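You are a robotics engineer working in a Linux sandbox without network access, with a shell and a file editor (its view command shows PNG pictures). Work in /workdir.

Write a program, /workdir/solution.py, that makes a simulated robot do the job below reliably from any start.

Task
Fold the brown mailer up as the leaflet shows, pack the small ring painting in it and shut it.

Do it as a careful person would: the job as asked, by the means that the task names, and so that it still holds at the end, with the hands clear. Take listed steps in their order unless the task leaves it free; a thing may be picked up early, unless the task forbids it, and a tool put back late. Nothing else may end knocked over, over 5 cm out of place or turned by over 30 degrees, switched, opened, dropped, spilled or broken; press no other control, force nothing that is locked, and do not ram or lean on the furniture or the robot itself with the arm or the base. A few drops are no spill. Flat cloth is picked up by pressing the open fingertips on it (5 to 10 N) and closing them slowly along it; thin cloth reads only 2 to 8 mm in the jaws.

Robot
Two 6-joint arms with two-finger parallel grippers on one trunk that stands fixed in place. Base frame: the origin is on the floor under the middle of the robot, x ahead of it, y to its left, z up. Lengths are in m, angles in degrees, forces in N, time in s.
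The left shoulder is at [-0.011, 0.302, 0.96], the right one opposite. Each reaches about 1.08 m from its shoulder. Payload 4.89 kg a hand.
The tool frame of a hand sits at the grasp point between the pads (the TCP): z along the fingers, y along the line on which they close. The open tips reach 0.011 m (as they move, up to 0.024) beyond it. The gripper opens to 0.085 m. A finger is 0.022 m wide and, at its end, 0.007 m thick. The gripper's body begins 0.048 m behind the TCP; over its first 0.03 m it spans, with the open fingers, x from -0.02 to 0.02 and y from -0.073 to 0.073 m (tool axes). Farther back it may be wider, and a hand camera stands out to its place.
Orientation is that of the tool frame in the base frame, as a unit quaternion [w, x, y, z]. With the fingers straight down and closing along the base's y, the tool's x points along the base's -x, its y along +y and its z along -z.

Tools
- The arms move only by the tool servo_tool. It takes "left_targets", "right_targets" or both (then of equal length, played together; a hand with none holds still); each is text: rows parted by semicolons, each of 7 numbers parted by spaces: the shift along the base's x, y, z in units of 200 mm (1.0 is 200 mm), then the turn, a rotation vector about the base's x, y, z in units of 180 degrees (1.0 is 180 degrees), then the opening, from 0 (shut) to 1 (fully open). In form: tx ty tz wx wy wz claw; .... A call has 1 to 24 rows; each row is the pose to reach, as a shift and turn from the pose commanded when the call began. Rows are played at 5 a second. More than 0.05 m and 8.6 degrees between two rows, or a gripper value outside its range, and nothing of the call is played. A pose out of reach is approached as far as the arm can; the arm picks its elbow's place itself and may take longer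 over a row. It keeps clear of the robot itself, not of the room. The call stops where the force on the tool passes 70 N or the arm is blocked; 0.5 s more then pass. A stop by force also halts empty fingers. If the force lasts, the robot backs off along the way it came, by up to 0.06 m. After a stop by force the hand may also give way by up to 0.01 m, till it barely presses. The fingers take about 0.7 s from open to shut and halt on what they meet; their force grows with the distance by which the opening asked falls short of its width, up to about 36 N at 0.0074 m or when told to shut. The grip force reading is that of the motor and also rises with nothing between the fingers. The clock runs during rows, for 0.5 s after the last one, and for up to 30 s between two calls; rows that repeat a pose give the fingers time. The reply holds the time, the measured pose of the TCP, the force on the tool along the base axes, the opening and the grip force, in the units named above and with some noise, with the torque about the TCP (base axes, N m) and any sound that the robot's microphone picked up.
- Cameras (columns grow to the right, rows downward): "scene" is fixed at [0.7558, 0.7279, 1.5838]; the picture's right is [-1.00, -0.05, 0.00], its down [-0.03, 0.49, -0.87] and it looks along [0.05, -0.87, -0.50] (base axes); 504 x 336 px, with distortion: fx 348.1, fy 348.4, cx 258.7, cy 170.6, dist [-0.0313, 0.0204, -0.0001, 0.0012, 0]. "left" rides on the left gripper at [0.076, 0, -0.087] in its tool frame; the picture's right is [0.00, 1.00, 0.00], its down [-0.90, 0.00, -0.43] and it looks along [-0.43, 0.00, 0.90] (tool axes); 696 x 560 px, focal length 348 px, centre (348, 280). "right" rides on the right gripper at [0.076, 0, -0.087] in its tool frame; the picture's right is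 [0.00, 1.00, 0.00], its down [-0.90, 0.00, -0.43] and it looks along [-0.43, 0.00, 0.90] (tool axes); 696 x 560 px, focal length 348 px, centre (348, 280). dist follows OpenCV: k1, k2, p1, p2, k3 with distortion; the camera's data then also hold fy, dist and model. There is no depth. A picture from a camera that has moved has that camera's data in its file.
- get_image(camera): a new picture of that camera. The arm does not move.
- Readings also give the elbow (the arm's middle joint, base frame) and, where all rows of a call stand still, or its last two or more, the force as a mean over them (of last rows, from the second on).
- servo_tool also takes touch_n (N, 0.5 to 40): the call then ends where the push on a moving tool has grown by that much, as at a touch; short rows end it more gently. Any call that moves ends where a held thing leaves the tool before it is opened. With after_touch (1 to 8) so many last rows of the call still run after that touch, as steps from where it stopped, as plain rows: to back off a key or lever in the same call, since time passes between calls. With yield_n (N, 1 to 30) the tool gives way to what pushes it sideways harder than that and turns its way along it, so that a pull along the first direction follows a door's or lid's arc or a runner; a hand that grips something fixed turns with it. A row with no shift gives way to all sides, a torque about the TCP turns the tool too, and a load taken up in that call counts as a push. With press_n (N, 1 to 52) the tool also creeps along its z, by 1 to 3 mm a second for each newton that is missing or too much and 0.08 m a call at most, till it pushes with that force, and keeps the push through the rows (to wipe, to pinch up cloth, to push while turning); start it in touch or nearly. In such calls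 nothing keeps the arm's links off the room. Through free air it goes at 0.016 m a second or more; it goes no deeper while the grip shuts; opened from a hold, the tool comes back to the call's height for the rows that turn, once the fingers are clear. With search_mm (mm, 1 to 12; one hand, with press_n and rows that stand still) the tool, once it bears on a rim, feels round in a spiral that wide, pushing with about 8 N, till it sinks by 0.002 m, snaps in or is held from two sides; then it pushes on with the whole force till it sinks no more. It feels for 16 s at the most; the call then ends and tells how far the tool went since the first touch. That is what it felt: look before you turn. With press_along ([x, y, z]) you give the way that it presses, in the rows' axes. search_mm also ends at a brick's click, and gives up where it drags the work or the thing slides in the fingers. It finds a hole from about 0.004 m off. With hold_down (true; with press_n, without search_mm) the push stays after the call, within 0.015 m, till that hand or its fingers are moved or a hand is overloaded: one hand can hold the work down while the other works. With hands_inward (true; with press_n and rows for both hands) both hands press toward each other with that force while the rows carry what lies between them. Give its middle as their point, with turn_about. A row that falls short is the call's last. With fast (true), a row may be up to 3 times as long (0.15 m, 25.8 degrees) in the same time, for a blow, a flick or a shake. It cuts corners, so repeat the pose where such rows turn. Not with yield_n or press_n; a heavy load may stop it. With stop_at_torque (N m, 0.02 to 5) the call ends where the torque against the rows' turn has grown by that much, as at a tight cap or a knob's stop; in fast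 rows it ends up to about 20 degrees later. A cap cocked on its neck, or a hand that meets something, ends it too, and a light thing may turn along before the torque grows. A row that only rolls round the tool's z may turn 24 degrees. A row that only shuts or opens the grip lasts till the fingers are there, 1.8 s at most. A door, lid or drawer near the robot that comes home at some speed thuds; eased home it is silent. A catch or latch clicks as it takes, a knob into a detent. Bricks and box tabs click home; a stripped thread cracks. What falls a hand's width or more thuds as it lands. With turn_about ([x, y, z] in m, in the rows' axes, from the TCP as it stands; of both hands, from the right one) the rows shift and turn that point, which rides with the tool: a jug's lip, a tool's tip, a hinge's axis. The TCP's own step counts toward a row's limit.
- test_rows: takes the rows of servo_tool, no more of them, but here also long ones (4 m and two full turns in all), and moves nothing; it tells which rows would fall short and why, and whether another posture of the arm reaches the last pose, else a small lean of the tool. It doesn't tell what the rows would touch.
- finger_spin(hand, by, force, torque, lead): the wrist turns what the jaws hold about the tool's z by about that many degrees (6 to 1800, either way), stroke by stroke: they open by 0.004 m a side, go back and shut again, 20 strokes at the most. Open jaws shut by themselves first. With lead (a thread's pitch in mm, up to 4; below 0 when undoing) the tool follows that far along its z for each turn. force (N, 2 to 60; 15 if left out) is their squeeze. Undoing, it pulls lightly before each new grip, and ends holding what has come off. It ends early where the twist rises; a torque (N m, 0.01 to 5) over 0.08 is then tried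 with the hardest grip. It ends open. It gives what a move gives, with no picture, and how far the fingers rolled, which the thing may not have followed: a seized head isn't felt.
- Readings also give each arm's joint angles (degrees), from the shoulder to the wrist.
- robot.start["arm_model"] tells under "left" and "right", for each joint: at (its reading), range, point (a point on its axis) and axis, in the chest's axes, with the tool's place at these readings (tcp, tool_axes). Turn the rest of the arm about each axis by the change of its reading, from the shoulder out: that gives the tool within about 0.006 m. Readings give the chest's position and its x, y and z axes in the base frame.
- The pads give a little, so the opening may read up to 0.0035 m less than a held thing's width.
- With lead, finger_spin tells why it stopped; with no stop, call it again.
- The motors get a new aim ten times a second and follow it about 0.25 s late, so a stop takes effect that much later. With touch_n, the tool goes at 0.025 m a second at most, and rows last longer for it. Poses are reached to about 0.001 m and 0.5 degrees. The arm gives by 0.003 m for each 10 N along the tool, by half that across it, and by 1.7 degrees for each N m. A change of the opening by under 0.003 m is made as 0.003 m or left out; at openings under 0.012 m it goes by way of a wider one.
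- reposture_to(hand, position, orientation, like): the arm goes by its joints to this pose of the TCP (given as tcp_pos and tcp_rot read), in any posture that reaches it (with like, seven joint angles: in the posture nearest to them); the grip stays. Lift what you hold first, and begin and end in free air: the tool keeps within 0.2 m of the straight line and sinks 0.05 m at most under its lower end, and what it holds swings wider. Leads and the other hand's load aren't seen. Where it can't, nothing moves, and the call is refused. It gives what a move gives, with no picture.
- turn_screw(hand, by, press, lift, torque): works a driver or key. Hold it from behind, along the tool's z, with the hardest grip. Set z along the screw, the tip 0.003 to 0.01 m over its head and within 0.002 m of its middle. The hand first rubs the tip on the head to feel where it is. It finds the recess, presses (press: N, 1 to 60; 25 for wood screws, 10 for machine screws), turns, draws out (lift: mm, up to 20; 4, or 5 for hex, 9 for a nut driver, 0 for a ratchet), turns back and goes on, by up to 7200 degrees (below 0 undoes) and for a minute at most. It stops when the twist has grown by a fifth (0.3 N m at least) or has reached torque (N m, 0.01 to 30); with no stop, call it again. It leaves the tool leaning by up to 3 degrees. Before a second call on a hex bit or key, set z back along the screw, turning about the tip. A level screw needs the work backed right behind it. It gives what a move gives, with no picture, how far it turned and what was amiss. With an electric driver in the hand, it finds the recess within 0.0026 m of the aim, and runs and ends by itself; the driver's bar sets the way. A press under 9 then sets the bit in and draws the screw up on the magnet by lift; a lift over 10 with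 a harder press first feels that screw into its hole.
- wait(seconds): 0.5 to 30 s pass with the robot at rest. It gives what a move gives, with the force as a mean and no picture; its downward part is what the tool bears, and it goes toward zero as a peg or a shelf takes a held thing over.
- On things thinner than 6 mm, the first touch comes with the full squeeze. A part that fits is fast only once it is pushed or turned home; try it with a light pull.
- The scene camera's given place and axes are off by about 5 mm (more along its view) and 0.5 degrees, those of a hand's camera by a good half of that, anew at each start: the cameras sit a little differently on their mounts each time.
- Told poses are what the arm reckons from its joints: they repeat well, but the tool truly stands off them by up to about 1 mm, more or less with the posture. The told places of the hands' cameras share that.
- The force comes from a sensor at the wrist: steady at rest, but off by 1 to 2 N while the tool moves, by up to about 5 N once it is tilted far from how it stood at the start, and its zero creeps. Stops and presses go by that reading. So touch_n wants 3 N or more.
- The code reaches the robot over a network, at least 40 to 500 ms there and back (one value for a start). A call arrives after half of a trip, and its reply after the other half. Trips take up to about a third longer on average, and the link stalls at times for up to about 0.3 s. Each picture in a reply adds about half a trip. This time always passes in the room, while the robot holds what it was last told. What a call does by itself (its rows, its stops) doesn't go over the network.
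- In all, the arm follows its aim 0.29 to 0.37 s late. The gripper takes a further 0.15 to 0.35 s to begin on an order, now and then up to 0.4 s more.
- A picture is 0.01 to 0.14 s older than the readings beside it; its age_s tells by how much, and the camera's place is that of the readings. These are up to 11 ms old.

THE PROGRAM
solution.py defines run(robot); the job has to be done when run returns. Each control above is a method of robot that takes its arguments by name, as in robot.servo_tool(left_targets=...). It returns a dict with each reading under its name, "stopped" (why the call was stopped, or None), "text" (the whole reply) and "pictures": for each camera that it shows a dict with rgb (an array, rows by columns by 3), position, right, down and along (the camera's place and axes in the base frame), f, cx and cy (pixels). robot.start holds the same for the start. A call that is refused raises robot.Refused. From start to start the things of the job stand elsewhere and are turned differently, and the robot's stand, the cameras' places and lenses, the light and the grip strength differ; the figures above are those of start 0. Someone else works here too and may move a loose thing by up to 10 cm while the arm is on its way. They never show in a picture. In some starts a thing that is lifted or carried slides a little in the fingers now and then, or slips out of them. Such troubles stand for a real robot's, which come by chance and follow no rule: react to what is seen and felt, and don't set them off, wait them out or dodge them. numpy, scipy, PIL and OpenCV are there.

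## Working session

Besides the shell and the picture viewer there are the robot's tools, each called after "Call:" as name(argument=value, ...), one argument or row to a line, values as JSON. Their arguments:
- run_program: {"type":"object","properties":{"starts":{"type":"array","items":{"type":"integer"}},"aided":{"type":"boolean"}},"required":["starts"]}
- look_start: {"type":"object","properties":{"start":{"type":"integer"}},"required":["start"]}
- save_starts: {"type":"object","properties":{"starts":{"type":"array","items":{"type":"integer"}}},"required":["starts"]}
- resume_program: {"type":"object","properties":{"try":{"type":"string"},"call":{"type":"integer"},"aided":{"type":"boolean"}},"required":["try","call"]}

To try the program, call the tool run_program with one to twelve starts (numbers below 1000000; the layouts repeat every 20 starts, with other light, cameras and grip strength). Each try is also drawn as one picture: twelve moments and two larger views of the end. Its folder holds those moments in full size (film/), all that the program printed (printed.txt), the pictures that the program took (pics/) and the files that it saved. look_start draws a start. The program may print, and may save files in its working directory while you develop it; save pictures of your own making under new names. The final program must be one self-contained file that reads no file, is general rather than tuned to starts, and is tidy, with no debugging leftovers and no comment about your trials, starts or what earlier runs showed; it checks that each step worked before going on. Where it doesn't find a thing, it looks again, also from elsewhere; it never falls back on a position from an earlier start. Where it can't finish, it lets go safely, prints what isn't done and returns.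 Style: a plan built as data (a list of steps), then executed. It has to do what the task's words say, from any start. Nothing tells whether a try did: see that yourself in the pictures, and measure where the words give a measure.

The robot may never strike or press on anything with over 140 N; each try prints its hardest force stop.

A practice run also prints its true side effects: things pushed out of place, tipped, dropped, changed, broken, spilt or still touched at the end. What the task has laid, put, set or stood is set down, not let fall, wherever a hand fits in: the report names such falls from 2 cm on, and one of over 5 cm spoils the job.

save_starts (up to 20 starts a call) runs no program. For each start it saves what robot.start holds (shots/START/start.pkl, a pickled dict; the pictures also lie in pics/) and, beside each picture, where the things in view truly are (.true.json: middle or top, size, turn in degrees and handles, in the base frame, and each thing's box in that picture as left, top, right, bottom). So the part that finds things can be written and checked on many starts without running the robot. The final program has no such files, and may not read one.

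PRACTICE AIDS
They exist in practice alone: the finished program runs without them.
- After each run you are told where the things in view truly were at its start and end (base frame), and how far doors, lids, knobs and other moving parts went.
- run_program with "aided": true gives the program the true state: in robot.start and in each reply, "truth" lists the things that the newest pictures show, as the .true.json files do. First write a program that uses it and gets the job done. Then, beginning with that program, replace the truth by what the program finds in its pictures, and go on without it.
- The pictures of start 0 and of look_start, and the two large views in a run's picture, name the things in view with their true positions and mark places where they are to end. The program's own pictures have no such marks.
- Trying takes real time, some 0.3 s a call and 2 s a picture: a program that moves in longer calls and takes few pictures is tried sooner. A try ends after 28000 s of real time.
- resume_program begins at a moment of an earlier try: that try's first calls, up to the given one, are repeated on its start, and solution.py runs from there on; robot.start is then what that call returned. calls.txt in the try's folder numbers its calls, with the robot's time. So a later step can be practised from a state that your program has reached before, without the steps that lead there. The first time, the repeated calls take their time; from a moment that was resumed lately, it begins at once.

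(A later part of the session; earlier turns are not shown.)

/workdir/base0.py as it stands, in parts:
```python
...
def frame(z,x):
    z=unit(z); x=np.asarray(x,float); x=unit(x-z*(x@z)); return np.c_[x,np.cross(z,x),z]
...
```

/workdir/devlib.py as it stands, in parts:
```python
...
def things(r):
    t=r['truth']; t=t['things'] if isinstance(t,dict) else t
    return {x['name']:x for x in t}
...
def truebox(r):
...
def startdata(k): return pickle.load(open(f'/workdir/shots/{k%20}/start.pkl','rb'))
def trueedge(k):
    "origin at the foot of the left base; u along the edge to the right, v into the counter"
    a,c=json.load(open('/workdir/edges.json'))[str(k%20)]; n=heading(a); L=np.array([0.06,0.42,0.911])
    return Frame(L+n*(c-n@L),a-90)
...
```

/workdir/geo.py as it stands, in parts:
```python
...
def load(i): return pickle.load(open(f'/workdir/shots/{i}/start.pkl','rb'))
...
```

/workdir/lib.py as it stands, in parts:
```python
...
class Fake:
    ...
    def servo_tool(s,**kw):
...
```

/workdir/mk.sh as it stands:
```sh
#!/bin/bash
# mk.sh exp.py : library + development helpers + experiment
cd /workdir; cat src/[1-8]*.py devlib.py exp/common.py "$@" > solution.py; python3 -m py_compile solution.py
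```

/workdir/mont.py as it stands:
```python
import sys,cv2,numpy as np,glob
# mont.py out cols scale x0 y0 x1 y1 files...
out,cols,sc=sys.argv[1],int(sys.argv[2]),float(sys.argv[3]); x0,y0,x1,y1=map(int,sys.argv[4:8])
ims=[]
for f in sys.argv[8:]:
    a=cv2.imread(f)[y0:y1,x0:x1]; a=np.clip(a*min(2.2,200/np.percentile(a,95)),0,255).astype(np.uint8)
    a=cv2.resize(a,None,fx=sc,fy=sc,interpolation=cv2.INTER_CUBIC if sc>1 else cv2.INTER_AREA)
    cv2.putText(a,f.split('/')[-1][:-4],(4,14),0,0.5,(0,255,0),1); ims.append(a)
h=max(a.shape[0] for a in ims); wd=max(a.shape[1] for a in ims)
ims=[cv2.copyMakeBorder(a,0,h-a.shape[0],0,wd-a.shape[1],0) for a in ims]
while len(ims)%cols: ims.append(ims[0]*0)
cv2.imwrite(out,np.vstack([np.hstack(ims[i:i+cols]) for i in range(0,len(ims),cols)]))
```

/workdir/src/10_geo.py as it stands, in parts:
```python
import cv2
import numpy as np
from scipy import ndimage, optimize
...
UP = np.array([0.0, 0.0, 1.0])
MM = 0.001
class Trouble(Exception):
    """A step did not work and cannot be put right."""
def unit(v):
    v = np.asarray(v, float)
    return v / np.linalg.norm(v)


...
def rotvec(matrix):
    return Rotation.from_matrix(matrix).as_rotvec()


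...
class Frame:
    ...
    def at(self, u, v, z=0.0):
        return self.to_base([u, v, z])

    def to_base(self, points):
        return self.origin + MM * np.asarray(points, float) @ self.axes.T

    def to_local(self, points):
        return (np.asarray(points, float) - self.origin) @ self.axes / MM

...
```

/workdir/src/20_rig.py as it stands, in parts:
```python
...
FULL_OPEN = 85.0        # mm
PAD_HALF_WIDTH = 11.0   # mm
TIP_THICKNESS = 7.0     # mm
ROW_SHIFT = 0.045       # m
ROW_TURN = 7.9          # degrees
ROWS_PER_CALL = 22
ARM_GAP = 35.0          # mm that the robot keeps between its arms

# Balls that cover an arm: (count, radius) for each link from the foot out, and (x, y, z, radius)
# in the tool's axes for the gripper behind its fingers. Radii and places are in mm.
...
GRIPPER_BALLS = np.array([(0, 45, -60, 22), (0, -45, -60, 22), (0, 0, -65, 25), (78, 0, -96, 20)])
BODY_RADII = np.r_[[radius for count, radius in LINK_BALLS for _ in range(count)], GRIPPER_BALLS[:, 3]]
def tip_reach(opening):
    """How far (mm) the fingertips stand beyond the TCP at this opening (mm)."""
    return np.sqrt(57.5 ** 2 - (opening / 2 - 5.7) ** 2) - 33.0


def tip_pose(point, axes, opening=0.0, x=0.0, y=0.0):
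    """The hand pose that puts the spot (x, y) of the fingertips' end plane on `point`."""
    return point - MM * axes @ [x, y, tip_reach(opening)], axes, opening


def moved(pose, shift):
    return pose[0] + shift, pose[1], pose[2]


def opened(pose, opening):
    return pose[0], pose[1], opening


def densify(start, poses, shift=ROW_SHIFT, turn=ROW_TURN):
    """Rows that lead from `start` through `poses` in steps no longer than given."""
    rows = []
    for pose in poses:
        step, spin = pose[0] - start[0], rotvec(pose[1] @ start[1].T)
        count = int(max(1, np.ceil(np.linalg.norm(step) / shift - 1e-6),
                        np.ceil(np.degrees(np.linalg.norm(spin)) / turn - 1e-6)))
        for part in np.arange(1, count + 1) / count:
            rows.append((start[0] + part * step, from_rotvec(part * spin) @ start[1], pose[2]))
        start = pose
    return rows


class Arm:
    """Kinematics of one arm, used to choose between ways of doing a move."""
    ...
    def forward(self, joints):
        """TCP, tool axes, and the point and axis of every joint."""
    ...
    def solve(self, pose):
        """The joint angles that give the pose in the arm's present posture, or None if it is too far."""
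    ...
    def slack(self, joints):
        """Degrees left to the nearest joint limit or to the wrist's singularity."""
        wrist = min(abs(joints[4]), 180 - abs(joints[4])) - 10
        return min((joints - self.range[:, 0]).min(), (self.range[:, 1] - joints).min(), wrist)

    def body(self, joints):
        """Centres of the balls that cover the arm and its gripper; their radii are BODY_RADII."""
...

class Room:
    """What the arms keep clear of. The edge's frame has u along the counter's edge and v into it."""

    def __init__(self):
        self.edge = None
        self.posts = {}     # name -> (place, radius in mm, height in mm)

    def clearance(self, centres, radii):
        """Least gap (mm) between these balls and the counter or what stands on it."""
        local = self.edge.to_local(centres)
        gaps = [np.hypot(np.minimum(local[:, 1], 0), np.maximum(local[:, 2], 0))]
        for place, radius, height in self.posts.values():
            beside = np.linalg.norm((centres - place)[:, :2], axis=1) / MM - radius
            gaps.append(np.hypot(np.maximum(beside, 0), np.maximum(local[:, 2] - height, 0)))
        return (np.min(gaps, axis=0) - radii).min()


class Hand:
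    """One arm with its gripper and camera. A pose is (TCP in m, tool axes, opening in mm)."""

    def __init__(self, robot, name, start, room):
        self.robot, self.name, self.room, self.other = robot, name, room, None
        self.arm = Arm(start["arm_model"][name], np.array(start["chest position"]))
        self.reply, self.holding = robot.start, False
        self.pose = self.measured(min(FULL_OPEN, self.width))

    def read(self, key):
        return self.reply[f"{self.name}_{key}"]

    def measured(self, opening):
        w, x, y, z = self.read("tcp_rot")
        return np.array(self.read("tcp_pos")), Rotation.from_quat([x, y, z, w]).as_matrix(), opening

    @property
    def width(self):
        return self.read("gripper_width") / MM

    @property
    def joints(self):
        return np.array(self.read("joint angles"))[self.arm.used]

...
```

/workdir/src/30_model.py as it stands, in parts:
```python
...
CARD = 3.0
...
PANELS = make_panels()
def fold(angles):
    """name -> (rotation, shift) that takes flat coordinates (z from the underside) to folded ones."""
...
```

View /workdir/v/all_right.png

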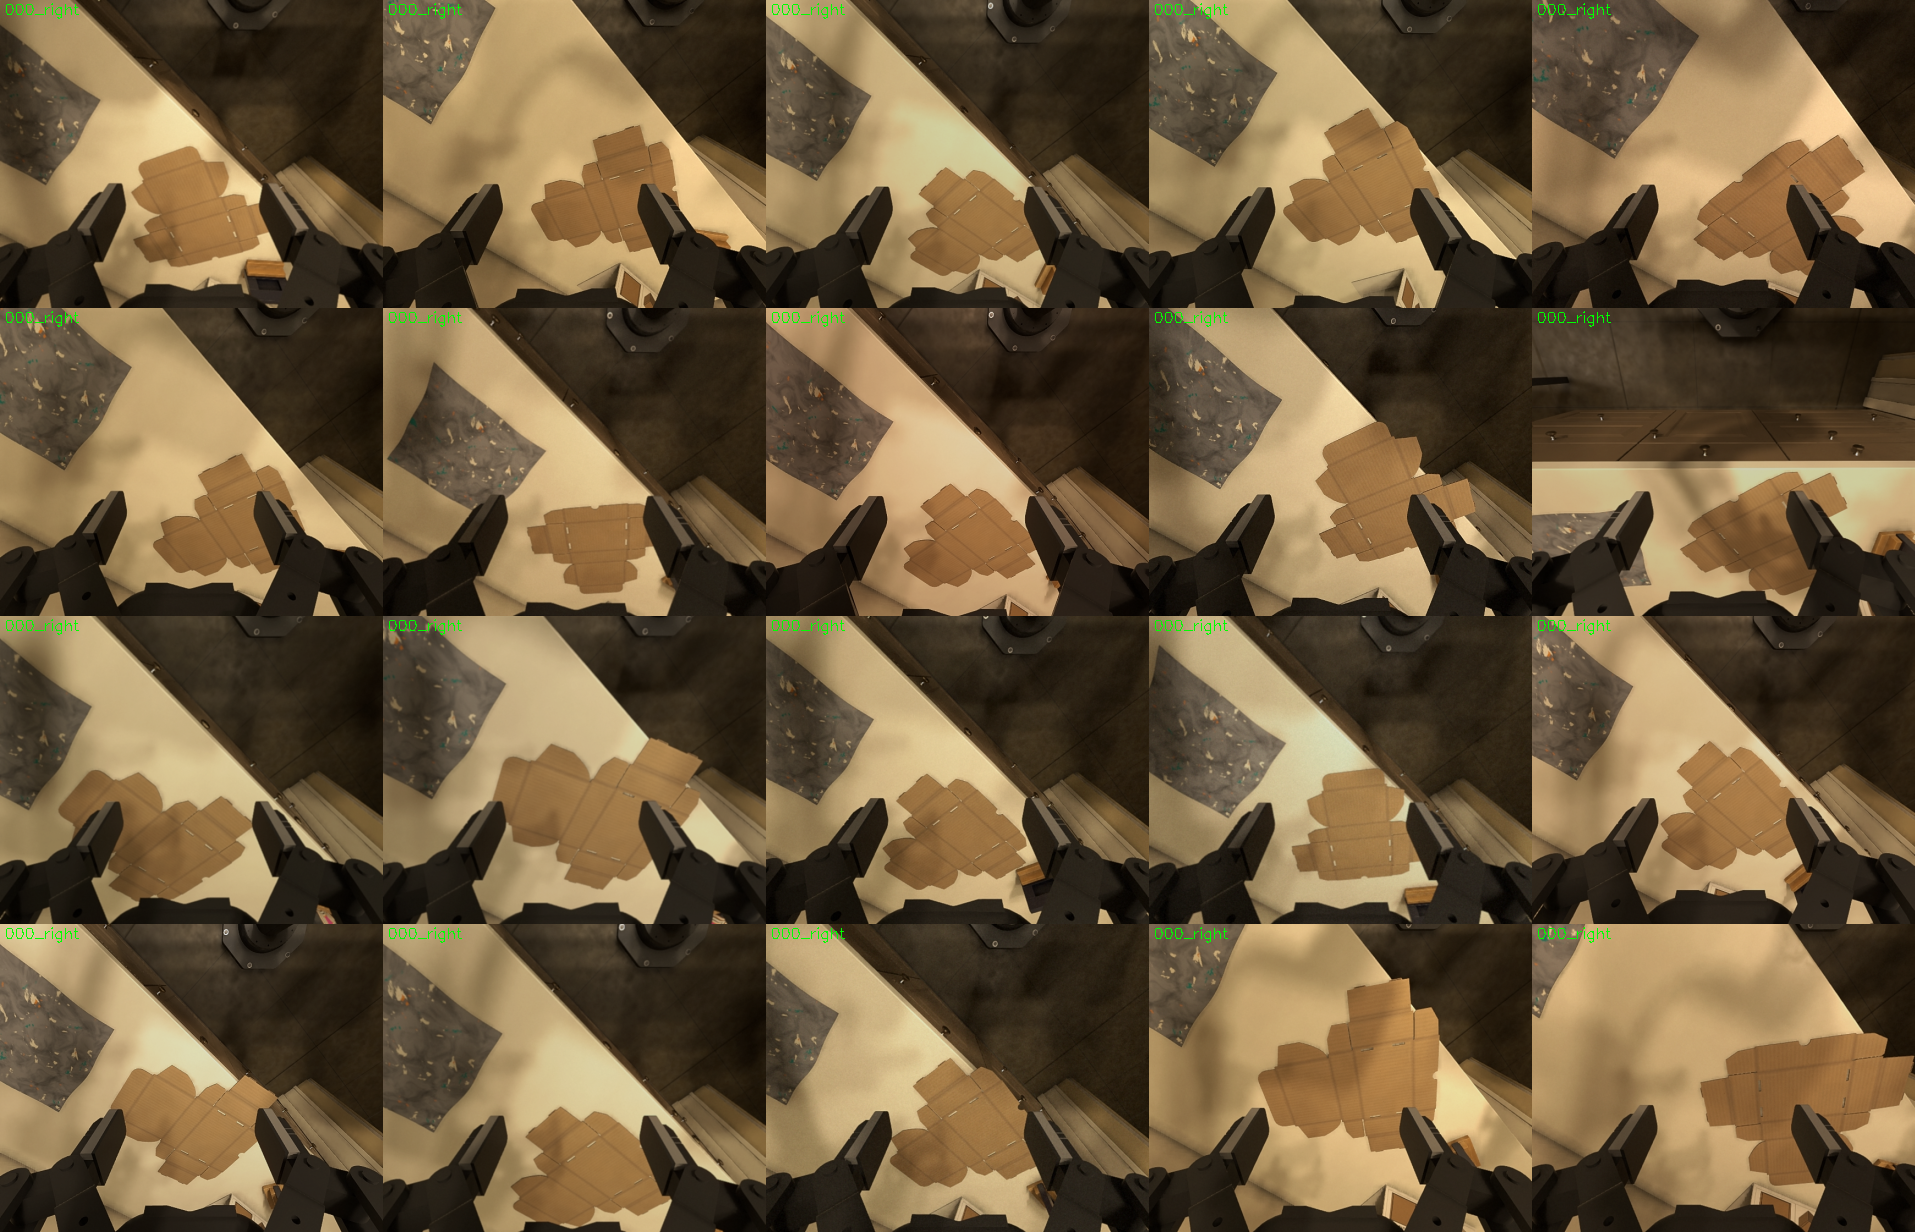

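```bash
cd /workdir && cat > exp/v1.py <<'EOF'
from lib import *
def proj(pic,P):
    d=np.asarray(P)-pic['position']; z=d@pic['along']; return np.c_[pic['cx']+pic['f']*(d@pic['right'])/z,pic['cy']+pic['f']*(d@pic['down'])/z]
ims=[]
for k in range(20):
    S=startdata(k); pic=S['pictures']['right']; T=json.load(open(f'shots/{k}/pics/000_right.true.json'))
    box=truebox({'truth':T}); E=trueedge(k)
    rgb=cv2.GaussianBlur(pic['rgb'].astype(np.float32),(0,0),1)+3; lg=np.log(rgb)
    m=np.zeros(rgb.shape[:2],np.uint8)
    for n,(_,_,_,o) in PANELS.items(): cv2.fillPoly(m,[proj(pic,box.to_base(np.c_[o,np.full(len(o),3)])).round().astype(np.int32)],1)
    free=np.zeros_like(m); free[:325]=1; free[:500,240:455]=1
    card=(cv2.erode(m,np.ones((13,13)))&free)>0
    t=np.zeros_like(m); cv2.fillPoly(t,[proj(pic,[E.at(u,v) for u,v in ((-150,10),(280,10),(280,420),(-150,420))] if k!=9 else [E.at(u,v) for u,v in ((200,10),(650,10),(650,420),(200,420))]).round().astype(np.int32)],1)
    top=(t&free&(1-cv2.dilate(m,np.ones((19,19)))))>0
    a=lg[...,0]-lg[...,1]; b=lg[...,1]-lg[...,2]; c=lg[...,0]-lg[...,2]; L=rgb.mean(2)
    q=lambda x,w: '%.2f %.2f %.2f'%tuple(np.percentile(x[w],[2,50,98]))
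    print(k,'R/G card',q(a,card),'top',q(a,top),'| R/B card',q(c,card),'top',q(c,top),'| L',np.percentile(L[card],[2,50,98]).round(),np.percentile(L[top],[2,50,98]).round(), 'h %.0f'%((pic['position'][2]-0.911)*1000))
    if k in (0,4,7,9,13,19): ims.append(np.hstack([np.clip((c-0.2)*200,0,255),np.clip(a*450,0,255)]).astype(np.uint8))
cv2.imwrite('v/chroma.png',cv2.resize(np.hstack([np.vstack(ims[:3]),np.vstack(ims[3:])]),None,fx=0.6,fy=0.6,interpolation=cv2.INTER_AREA))
print(pic.keys(),type(pic['position']))
EOF
./py exp/v1.py
```

```text
0 R/G card 0.30 0.31 0.35 top 0.07 0.13 0.32 | R/B card 0.84 0.88 0.94 top 0.34 0.45 0.87 | L [ 84. 122. 135.] [ 55. 197. 219.] h 410
1 R/G card 0.32 0.34 0.35 top 0.16 0.17 0.18 | R/B card 0.87 0.92 0.95 top 0.49 0.53 0.57 | L [ 81.  93. 105.] [126. 152. 182.] h 424
2 R/G card 0.28 0.30 0.33 top 0.00 0.04 0.31 | R/B card 0.80 0.85 0.91 top 0.25 0.33 0.82 | L [110. 138. 151.] [ 72. 230. 238.] h 420
3 R/G card 0.28 0.30 0.32 top 0.13 0.14 0.23 | R/B card 0.80 0.85 0.89 top 0.44 0.47 0.80 | L [ 90. 113. 126.] [ 38. 173. 189.] h 414
4 R/G card 0.33 0.36 0.37 top 0.17 0.18 0.34 | R/B card 0.83 0.88 0.92 top 0.45 0.51 1.02 | L [ 83.  97. 108.] [ 23. 146. 185.] h 345
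5 R/G card 0.30 0.33 0.35 top 0.12 0.16 0.27 | R/B card 0.85 0.90 0.94 top 0.43 0.50 0.84 | L [ 95. 112. 125.] [ 41. 180. 206.] h 387
6 R/G card 0.31 0.33 0.35 top 0.11 0.14 0.32 | R/B card 0.82 0.88 0.92 top 0.39 0.46 0.85 | L [101. 114. 123.] [ 57. 197. 211.] h 431
7 R/G card 0.35 0.37 0.41 top 0.10 0.14 0.23 | R/B card 0.88 0.92 0.99 top 0.32 0.40 0.57 | L [ 95. 122. 134.] [161. 211. 219.] h 428
8 R/G card 0.29 0.31 0.33 top 0.11 0.14 0.16 | R/B card 0.79 0.82 0.86 top 0.38 0.44 0.49 | L [ 84.  97. 107.] [128. 153. 176.] h 403
9 R/G card 0.30 0.35 0.36 top -0.00 0.17 0.20 | R/B card 0.82 0.90 0.95 top 0.24 0.50 0.59 | L [ 90. 110. 156.] [137. 193. 240.] h 356
10 R/G card 0.27 0.29 0.32 top 0.08 0.10 0.28 | R/B card 0.78 0.83 0.90 top 0.35 0.39 0.78 | L [ 81. 112. 127.] [ 60. 204. 212.] h 334
11 R/G card 0.26 0.28 0.31 top 0.03 0.11 0.22 | R/B card 0.73 0.78 0.83 top 0.27 0.39 0.63 | L [105. 132. 152.] [ 50. 211. 235.] h 327
12 R/G card 0.28 0.30 0.33 top 0.09 0.11 0.15 | R/B card 0.79 0.84 0.91 top 0.37 0.40 0.47 | L [ 85. 116. 126.] [179. 205. 211.] h 402
13 R/G card 0.25 0.27 0.31 top -0.02 0.05 0.13 | R/B card 0.73 0.78 0.83 top 0.16 0.29 0.43 | L [103. 133. 145.] [171. 213. 230.] h 420
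14 R/G card 0.30 0.32 0.36 top 0.06 0.15 0.23 | R/B card 0.80 0.85 0.92 top 0.26 0.45 0.62 | L [102. 136. 148.] [112. 204. 231.] h 416
15 R/G card 0.27 0.29 0.32 top 0.02 0.13 0.16 | R/B card 0.76 0.81 0.85 top 0.23 0.41 0.52 | L [112. 138. 156.] [153. 203. 238.] h 414
16 R/G card 0.28 0.30 0.34 top 0.04 0.07 0.32 | R/B card 0.81 0.85 0.91 top 0.28 0.34 0.87 | L [100. 130. 141.] [ 41. 223. 229.] h 327
17 R/G card 0.27 0.29 0.33 top 0.06 0.12 0.18 | R/B card 0.77 0.83 0.91 top 0.32 0.42 0.54 | L [ 88. 127. 140.] [118. 207. 228.] h 393
18 R/G card 0.30 0.33 0.36 top 0.07 0.17 0.30 | R/B card 0.84 0.90 0.95 top 0.39 0.53 0.91 | L [ 99. 125. 154.] [ 30. 185. 224.] h 385
19 R/G card 0.32 0.36 0.37 top 0.13 0.19 0.27 | R/B card 0.86 0.92 0.95 top 0.45 0.54 0.78 | L [ 96. 108. 130.] [ 46. 174. 215.] h 346
dict_keys(['position', 'right', 'down', 'along', 'f', 'cx', 'cy', 'age_s', 'rgb']) <class 'numpy.ndarray'>
```

View /workdir/v/chroma.png

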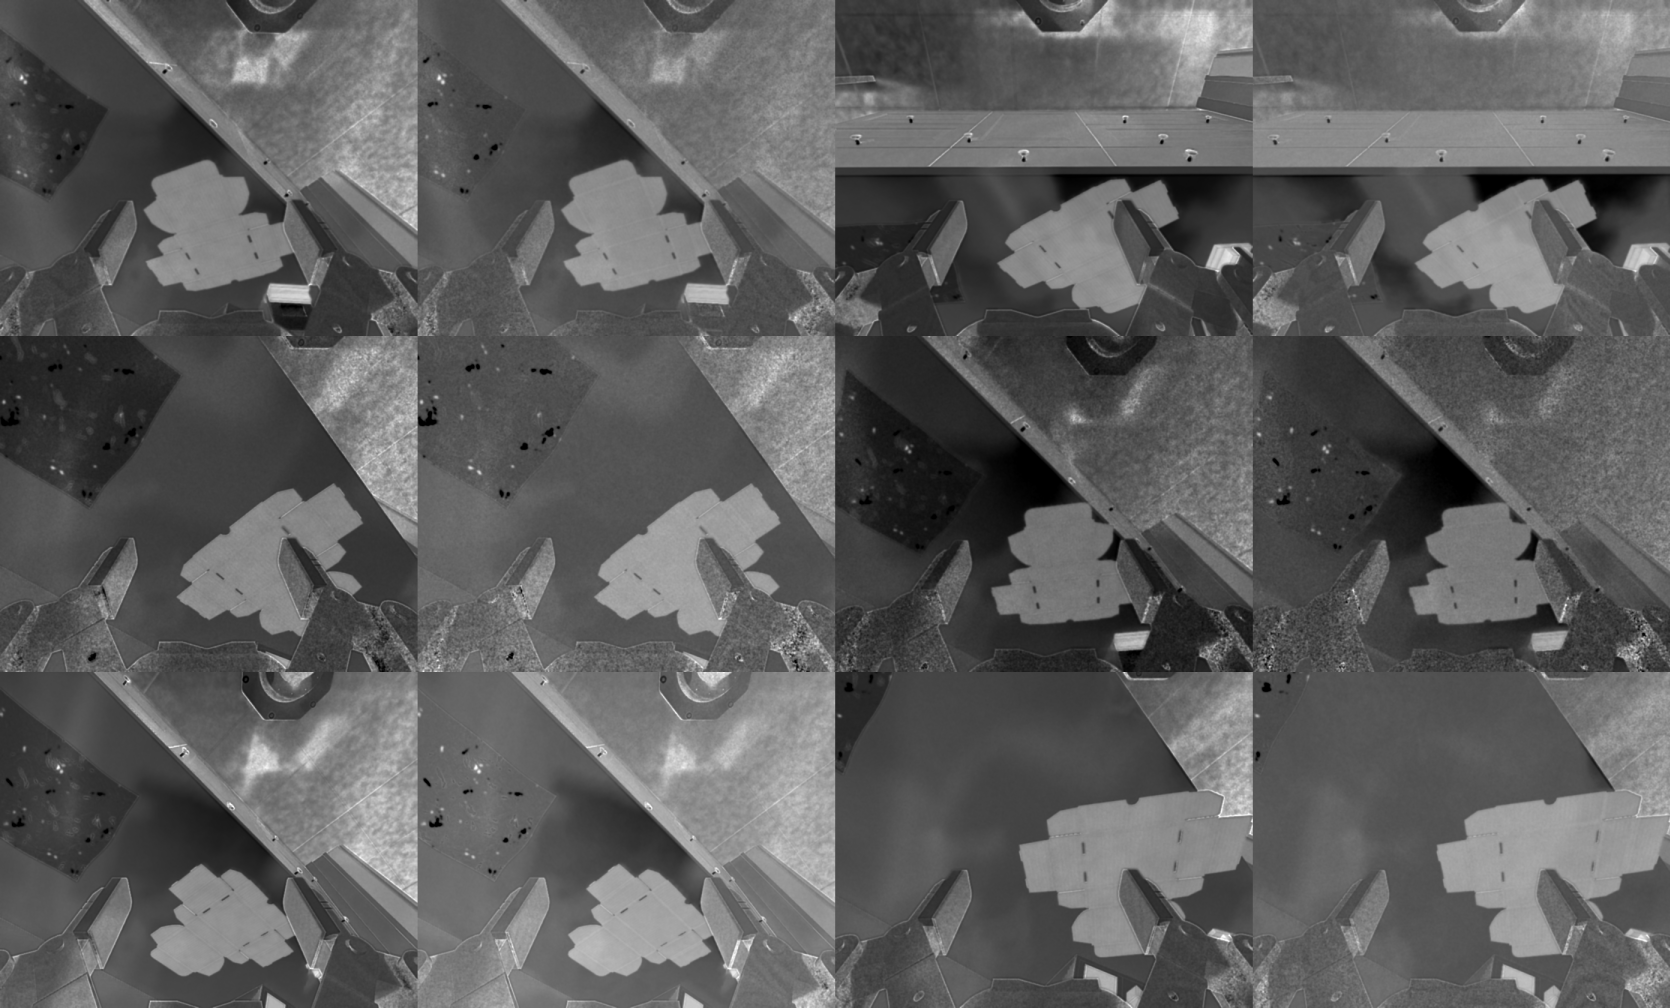

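```bash
cd /workdir && mkdir -p old && cp -r src old/src1 && cp devlib.py lib.py mk.sh old/ && python3 - <<'EOF'
s=open('src/20_rig.py').read()
head=s[:s.index('class Room:')]
head=head.replace('''PAD_HALF_WIDTH = 11.0   # mm
TIP_THICKNESS = 7.0     # mm
''','''PAD_HALF_WIDTH = 11.0   # mm
TIP_THICKNESS = 7.0     # mm
CAMERA_PLACE = np.array([0.076, 0.0, -0.087])
CAMERA_TILT = 25.4      # degrees between a hand camera's view and its fingers
''').replace('''ARM_GAP = 35.0          # mm that the robot keeps between its arms
''','''ARM_GAP = 35.0          # mm that the robot keeps between its arms
AMPLE_ROOM = 9.0        # room is counted in degrees to a joint's limit, or in half the mm to a thing
''').replace('''def tip_pose(point, axes, opening=0.0, x=0.0, y=0.0):
    """The hand pose that puts the spot (x, y) of the fingertips' end plane on `point`."""
    return point - MM * axes @ [x, y, tip_reach(opening)], axes, opening
''','''def tip_pose(point, axes, opening=0.0):
    """The pose (TCP in m, tool axes, opening in mm) that puts the middle of the fingertips on `point`."""
    return point - MM * tip_reach(opening) * axes[:, 2], axes, opening


def finger_balls(opening):
    half, tip = opening / 2, tip_reach(opening)
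    return np.array([(0, side * y, z, radius) for side in (1, -1)
                     for y, z, radius in ((half + 4, tip - 9, 12), (half + 12, tip - 34, 20))])
''').replace('''def densify(start''','''def backed(pose, way):
    """The pose drawn back along the fingers by `way` mm."""
    return moved(pose, -MM * way * pose[1][:, 2])


def densify(start''')
tail='''class Room:
    """What the arms keep clear of. The edge's frame has u along the counter's edge and v into it."""

    def __init__(self):
        self.edge = None
        self.things = {}    # name -> points that cover it

    def gap_to_counter(self, centres, radii):
        local = self.edge.to_local(centres)
        return (np.hypot(np.minimum(local[:, 1], 0), np.maximum(local[:, 2], 0)) - radii).min()

    def gap_to_things(self, centres, radii):
        return min([(distance.cdist(centres, points).min(axis=1) / MM - radii).min()
                    for points in self.things.values()], default=np.inf)


class Hand:
    """One arm with its gripper and camera."""

    def __init__(self, robot, name, room):
        self.robot, self.name, self.room, self.other = robot, name, room, None
        self.arm = Arm(robot.start["arm_model"][name], np.array(robot.start["chest position"]))
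        self.reply = robot.start
        self.pose = self.measured(min(FULL_OPEN, self.width))
        self.load = np.empty((0, 4))    # balls that cover what is carried, as GRIPPER_BALLS
        self.sounds = ""

    def read(self, key):
        return self.reply[f"{self.name}_{key}"]

    def measured(self, opening):
        w, x, y, z = self.read("tcp_rot")
        return np.array(self.read("tcp_pos")), Rotation.from_quat([x, y, z, w]).as_matrix(), opening

    @property
    def width(self):
        return self.read("gripper_width") / MM

    @property
    def tip(self):
        place, axes, _ = self.measured(0)
        return place + MM * tip_reach(self.width) * axes[:, 2]

    @property
    def joints(self):
        return np.array(self.read("joint angles"))[self.arm.used]

    @property
    def force(self):
        return np.array(self.reply.get(f"{self.name}_mean force", self.read("ft_force")))

    def play(self, rows, **options):
        """Play rows, in as many calls as they need; tell why they stopped early, if they did."""
        while rows:
            chunk, rows = rows[:ROWS_PER_CALL], rows[ROWS_PER_CALL:]
            text = ";".join(
                " ".join(f"{x:.5f}" for x in (*(p - self.pose[0]) / 0.2,
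                                              *rotvec(axes @ self.pose[1].T) / np.pi, opening / FULL_OPEN))
                for p, axes, opening in chunk)
            self.reply = self.robot.servo_tool(**{f"{self.name}_targets": text}, **options)
            self.sounds += f" {self.reply.get('heard', '')}"
            short = [f"{key}: {value}" for key, value in self.reply.items() if "out of reach" in key]
            why = self.reply["stopped"] or (short[0] if short else None)
            self.pose = self.measured(chunk[-1][2]) if why or "press_n" in options else chunk[-1]
            if why and "left the tool" in why and not len(self.load):
                # Card that pried the fingers apart has sprung free: nothing was lost.
                row = int(why.split("row")[1].split()[0])
                rows = densify(self.pose, chunk[row - 1:row]) + chunk[row:] + rows
            elif why:
                return why
        return None

    def move(self, *poses, shift=ROW_SHIFT, settle=0):
        """Go through the poses on straight lines; the move has to run to its end."""
        rows = densify(self.pose, poses, shift)
        why = self.play(rows + rows[-1:] * settle)
        if why:
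            raise Trouble(f"the {self.name} hand was stopped ({why})")

    def touch(self, pose, force):
        """Move toward the pose until the tool meets something; tell whether it did."""
        return self.play(densify(self.pose, [pose]), touch_n=force) is not None

    def grip(self, opening):
        """Open or shut the fingers where they are."""
        self.play([opened(self.pose, opening)] * 3)

    def press(self, force, *poses, hold=False):
        """Push down with this force, where the hand is or along the poses."""
        rows = densify(self.pose, poses, shift=0.009) or [self.pose] * 6
        self.play(rows, press_n=force, press_along=[0, 0, -1], hold_down=hold)

    def rise(self, height):
        """Go straight up by `height` mm from a press, and take the aim from where the tool then is."""
        self.move(moved(self.pose, UP * height * MM), settle=1)
        self.pose = self.measured(self.pose[2])

    def room_at(self, poses, beside=None, in_air=False):
        """The least room that the poses leave, with the other arm at the joint angles `beside`, if given.

        In the air the fingers and their load count too, and so do the things on the counter.
        """
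        room, last = np.inf, None
        other = None if beside is None else self.other.arm.body(beside)
        for pose in poses:
            joints = self.arm.solve(pose)
            if joints is None or (last is not None and np.abs(joints - last).max() > 150):
                return -np.inf
            centres, radii, last = self.arm.body(joints), BODY_RADII, joints
            gap = np.inf
            if other is not None:
                gap = (distance.cdist(centres, other) / MM - radii[:, None] - radii).min() - ARM_GAP
            if in_air:
                balls = np.vstack([finger_balls(pose[2]), self.load])
                centres = np.vstack([centres, pose[0] + MM * balls[:, :3] @ pose[1].T])
                radii = np.r_[radii, balls[:, 3]]
                gap = min(gap, self.room.gap_to_things(centres[12:], radii[12:]))
            gap = min(gap, self.room.gap_to_counter(centres[4:], radii[4:]))
            room = min(room, self.arm.slack(joints), gap / 2)
        return room

    def swing(self, start, goal):
        """Rows along the straight line to `goal`, the wrist turning the way its joints allow."""
        first, last = self.arm.solve(start), self.arm.solve(goal)
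        if first is None or last is None:
            return densify(start, [goal])
        count = int(np.abs(last - first).max() // 30) + 1
        return densify(start, [(start[0] + part * (goal[0] - start[0]),
                                self.arm.forward(first + part * (last - first))[1], goal[2])
                               for part in np.arange(1, count) / count] + [goal])

    def route(self, goal):
        """The shortest rows to `goal` through free air that leave ample room, or None if there are none."""
        def room(rows):
            return self.room_at(rows, self.other.joints, in_air=True)

        if self.room_at([goal], self.other.joints) < 0:
            return None
        ends = min(AMPLE_ROOM, room([self.pose]), room([goal])) - 1
        detours = [MM * (up * UP - out * self.room.edge.v) for out, up in
                   ((0, 0), (0, 70), (0, 150), (0, 240), (110, 0), (110, 130), (220, 60), (220, 240))]
        best, most = None, min(0, ends)
        for first, last in sorted(itertools.product(detours, detours), key=lambda pair: np.abs(pair).sum()):
            start, end = moved(self.pose, first), moved(goal, last)
            rows = densify(self.pose, [start] * int(first.any())) + self.swing(start, end)
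            rows += densify(end, [goal] * int(last.any()))
            left = room(densify(self.pose, rows, shift=0.025))
            if left > most:
                best, most = rows, left
            if most >= ends and best:
                break
        return best

    def travel(self, goal, *then, settle=0):
        """Go to `goal` through free air, and on through the poses `then`."""
        rows = self.route(goal)
        if rows is None:
            raise Trouble(f"the {self.name} arm finds no way to where it is needed")
        self.move(*rows, *then, settle=settle)
'''
open('src/20_rig.py','w').write(head+tail)
g=open('src/10_geo.py').read()
g=g.replace('import cv2\n','import itertools\nfrom collections import namedtuple\n\nimport cv2\n')
open('src/10_geo.py','w').write(g)
m=open('src/30_model.py').read()
m+='''

def cover(outline, step):
    """Points inside and round a polygon, about `step` apart."""
    corners = np.array(outline, np.float32)
    grid = itertools.product(*[np.arange(low + step / 2, high, step)
                               for low, high in zip(corners.min(axis=0), corners.max(axis=0))])
    inside = [p for p in grid if cv2.pointPolygonTest(corners, (float(p[0]), float(p[1])), False) > 0]
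    return np.vstack([np.reshape(inside, (-1, 2)), along_outline(outline, step)[0]])


def along_outline(outline, step):
    """Points round a polygon, about `step` apart, and the way the outline runs at each."""
    points, ways = [], []
    for a, b in zip(np.array(outline), np.roll(outline, -1, axis=0)):
        count = int(np.ceil(np.linalg.norm(b - a) / step))
        points += [a + (b - a) * (i + 0.5) / count for i in range(count)]
        ways += [unit(b - a)] * count
    return np.array(points), np.array(ways)


def at_height(points, height):
    return np.c_[points, np.full(len(points), height)]


CARD_COVER = {name: at_height(cover(panel[3], 16), CARD / 2) for name, panel in PANELS.items()}


def card_points(folds):
    """Points that cover the mailer, in its own frame."""
    return np.vstack([CARD_COVER[name] @ turn.T + shift for name, (turn, shift) in fold(folds).items()])
'''
open('src/30_model.py','w').write(m)
EOF
ls runs/047_start2/pics runs/046_start2/pics runs/049_start2/pics 2>/dev/null | head -40
```

```text
runs/046_start2/pics:
181_right.json
181_right.png
182_right.json
182_right.png
206_left.json
206_left.png

runs/047_start2/pics:
207_left.json
207_left.png

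runs/049_start2/pics:
217_right.json
217_right.png
220_right.json
220_right.png
```

```bash
cd /workdir && for r in 043 044 045 046 047 048 049 050 051 052; do echo $r $(ls runs/${r}_start2/pics/*.png | xargs -n1 basename | tr '\n' ' '); done
```

```text
043 180_right.png 181_right.png
044 189_right.png
045 190_right.png
046 181_right.png 182_right.png 206_left.png
047 207_left.png
048
049 217_right.png 220_right.png
050 221_right.png 231_right.png 237_right.png 239_right.png 241_right.png 243_right.png 245_right.png 247_right.png 249_right.png 251_right.png 254_right.png 256_right.png
051 257_right.png 258_right.png 266_right.png
052 258_right.png 259_right.png 266_right.png 277_left.png 289_right.pngls: cannot access 'runs/048_start2/pics/*.png': No such file or directory
basename: missing operand
Try 'basename --help' for more information.
```

```bash
cd /workdir && ./py mont.py v/m.png 3 0.8 0 0 696 560 runs/049_start2/pics/*.png runs/050_start2/pics/{221,231,256}_right.png runs/046_start2/pics/182_right.png
```

```text
(no output)
```

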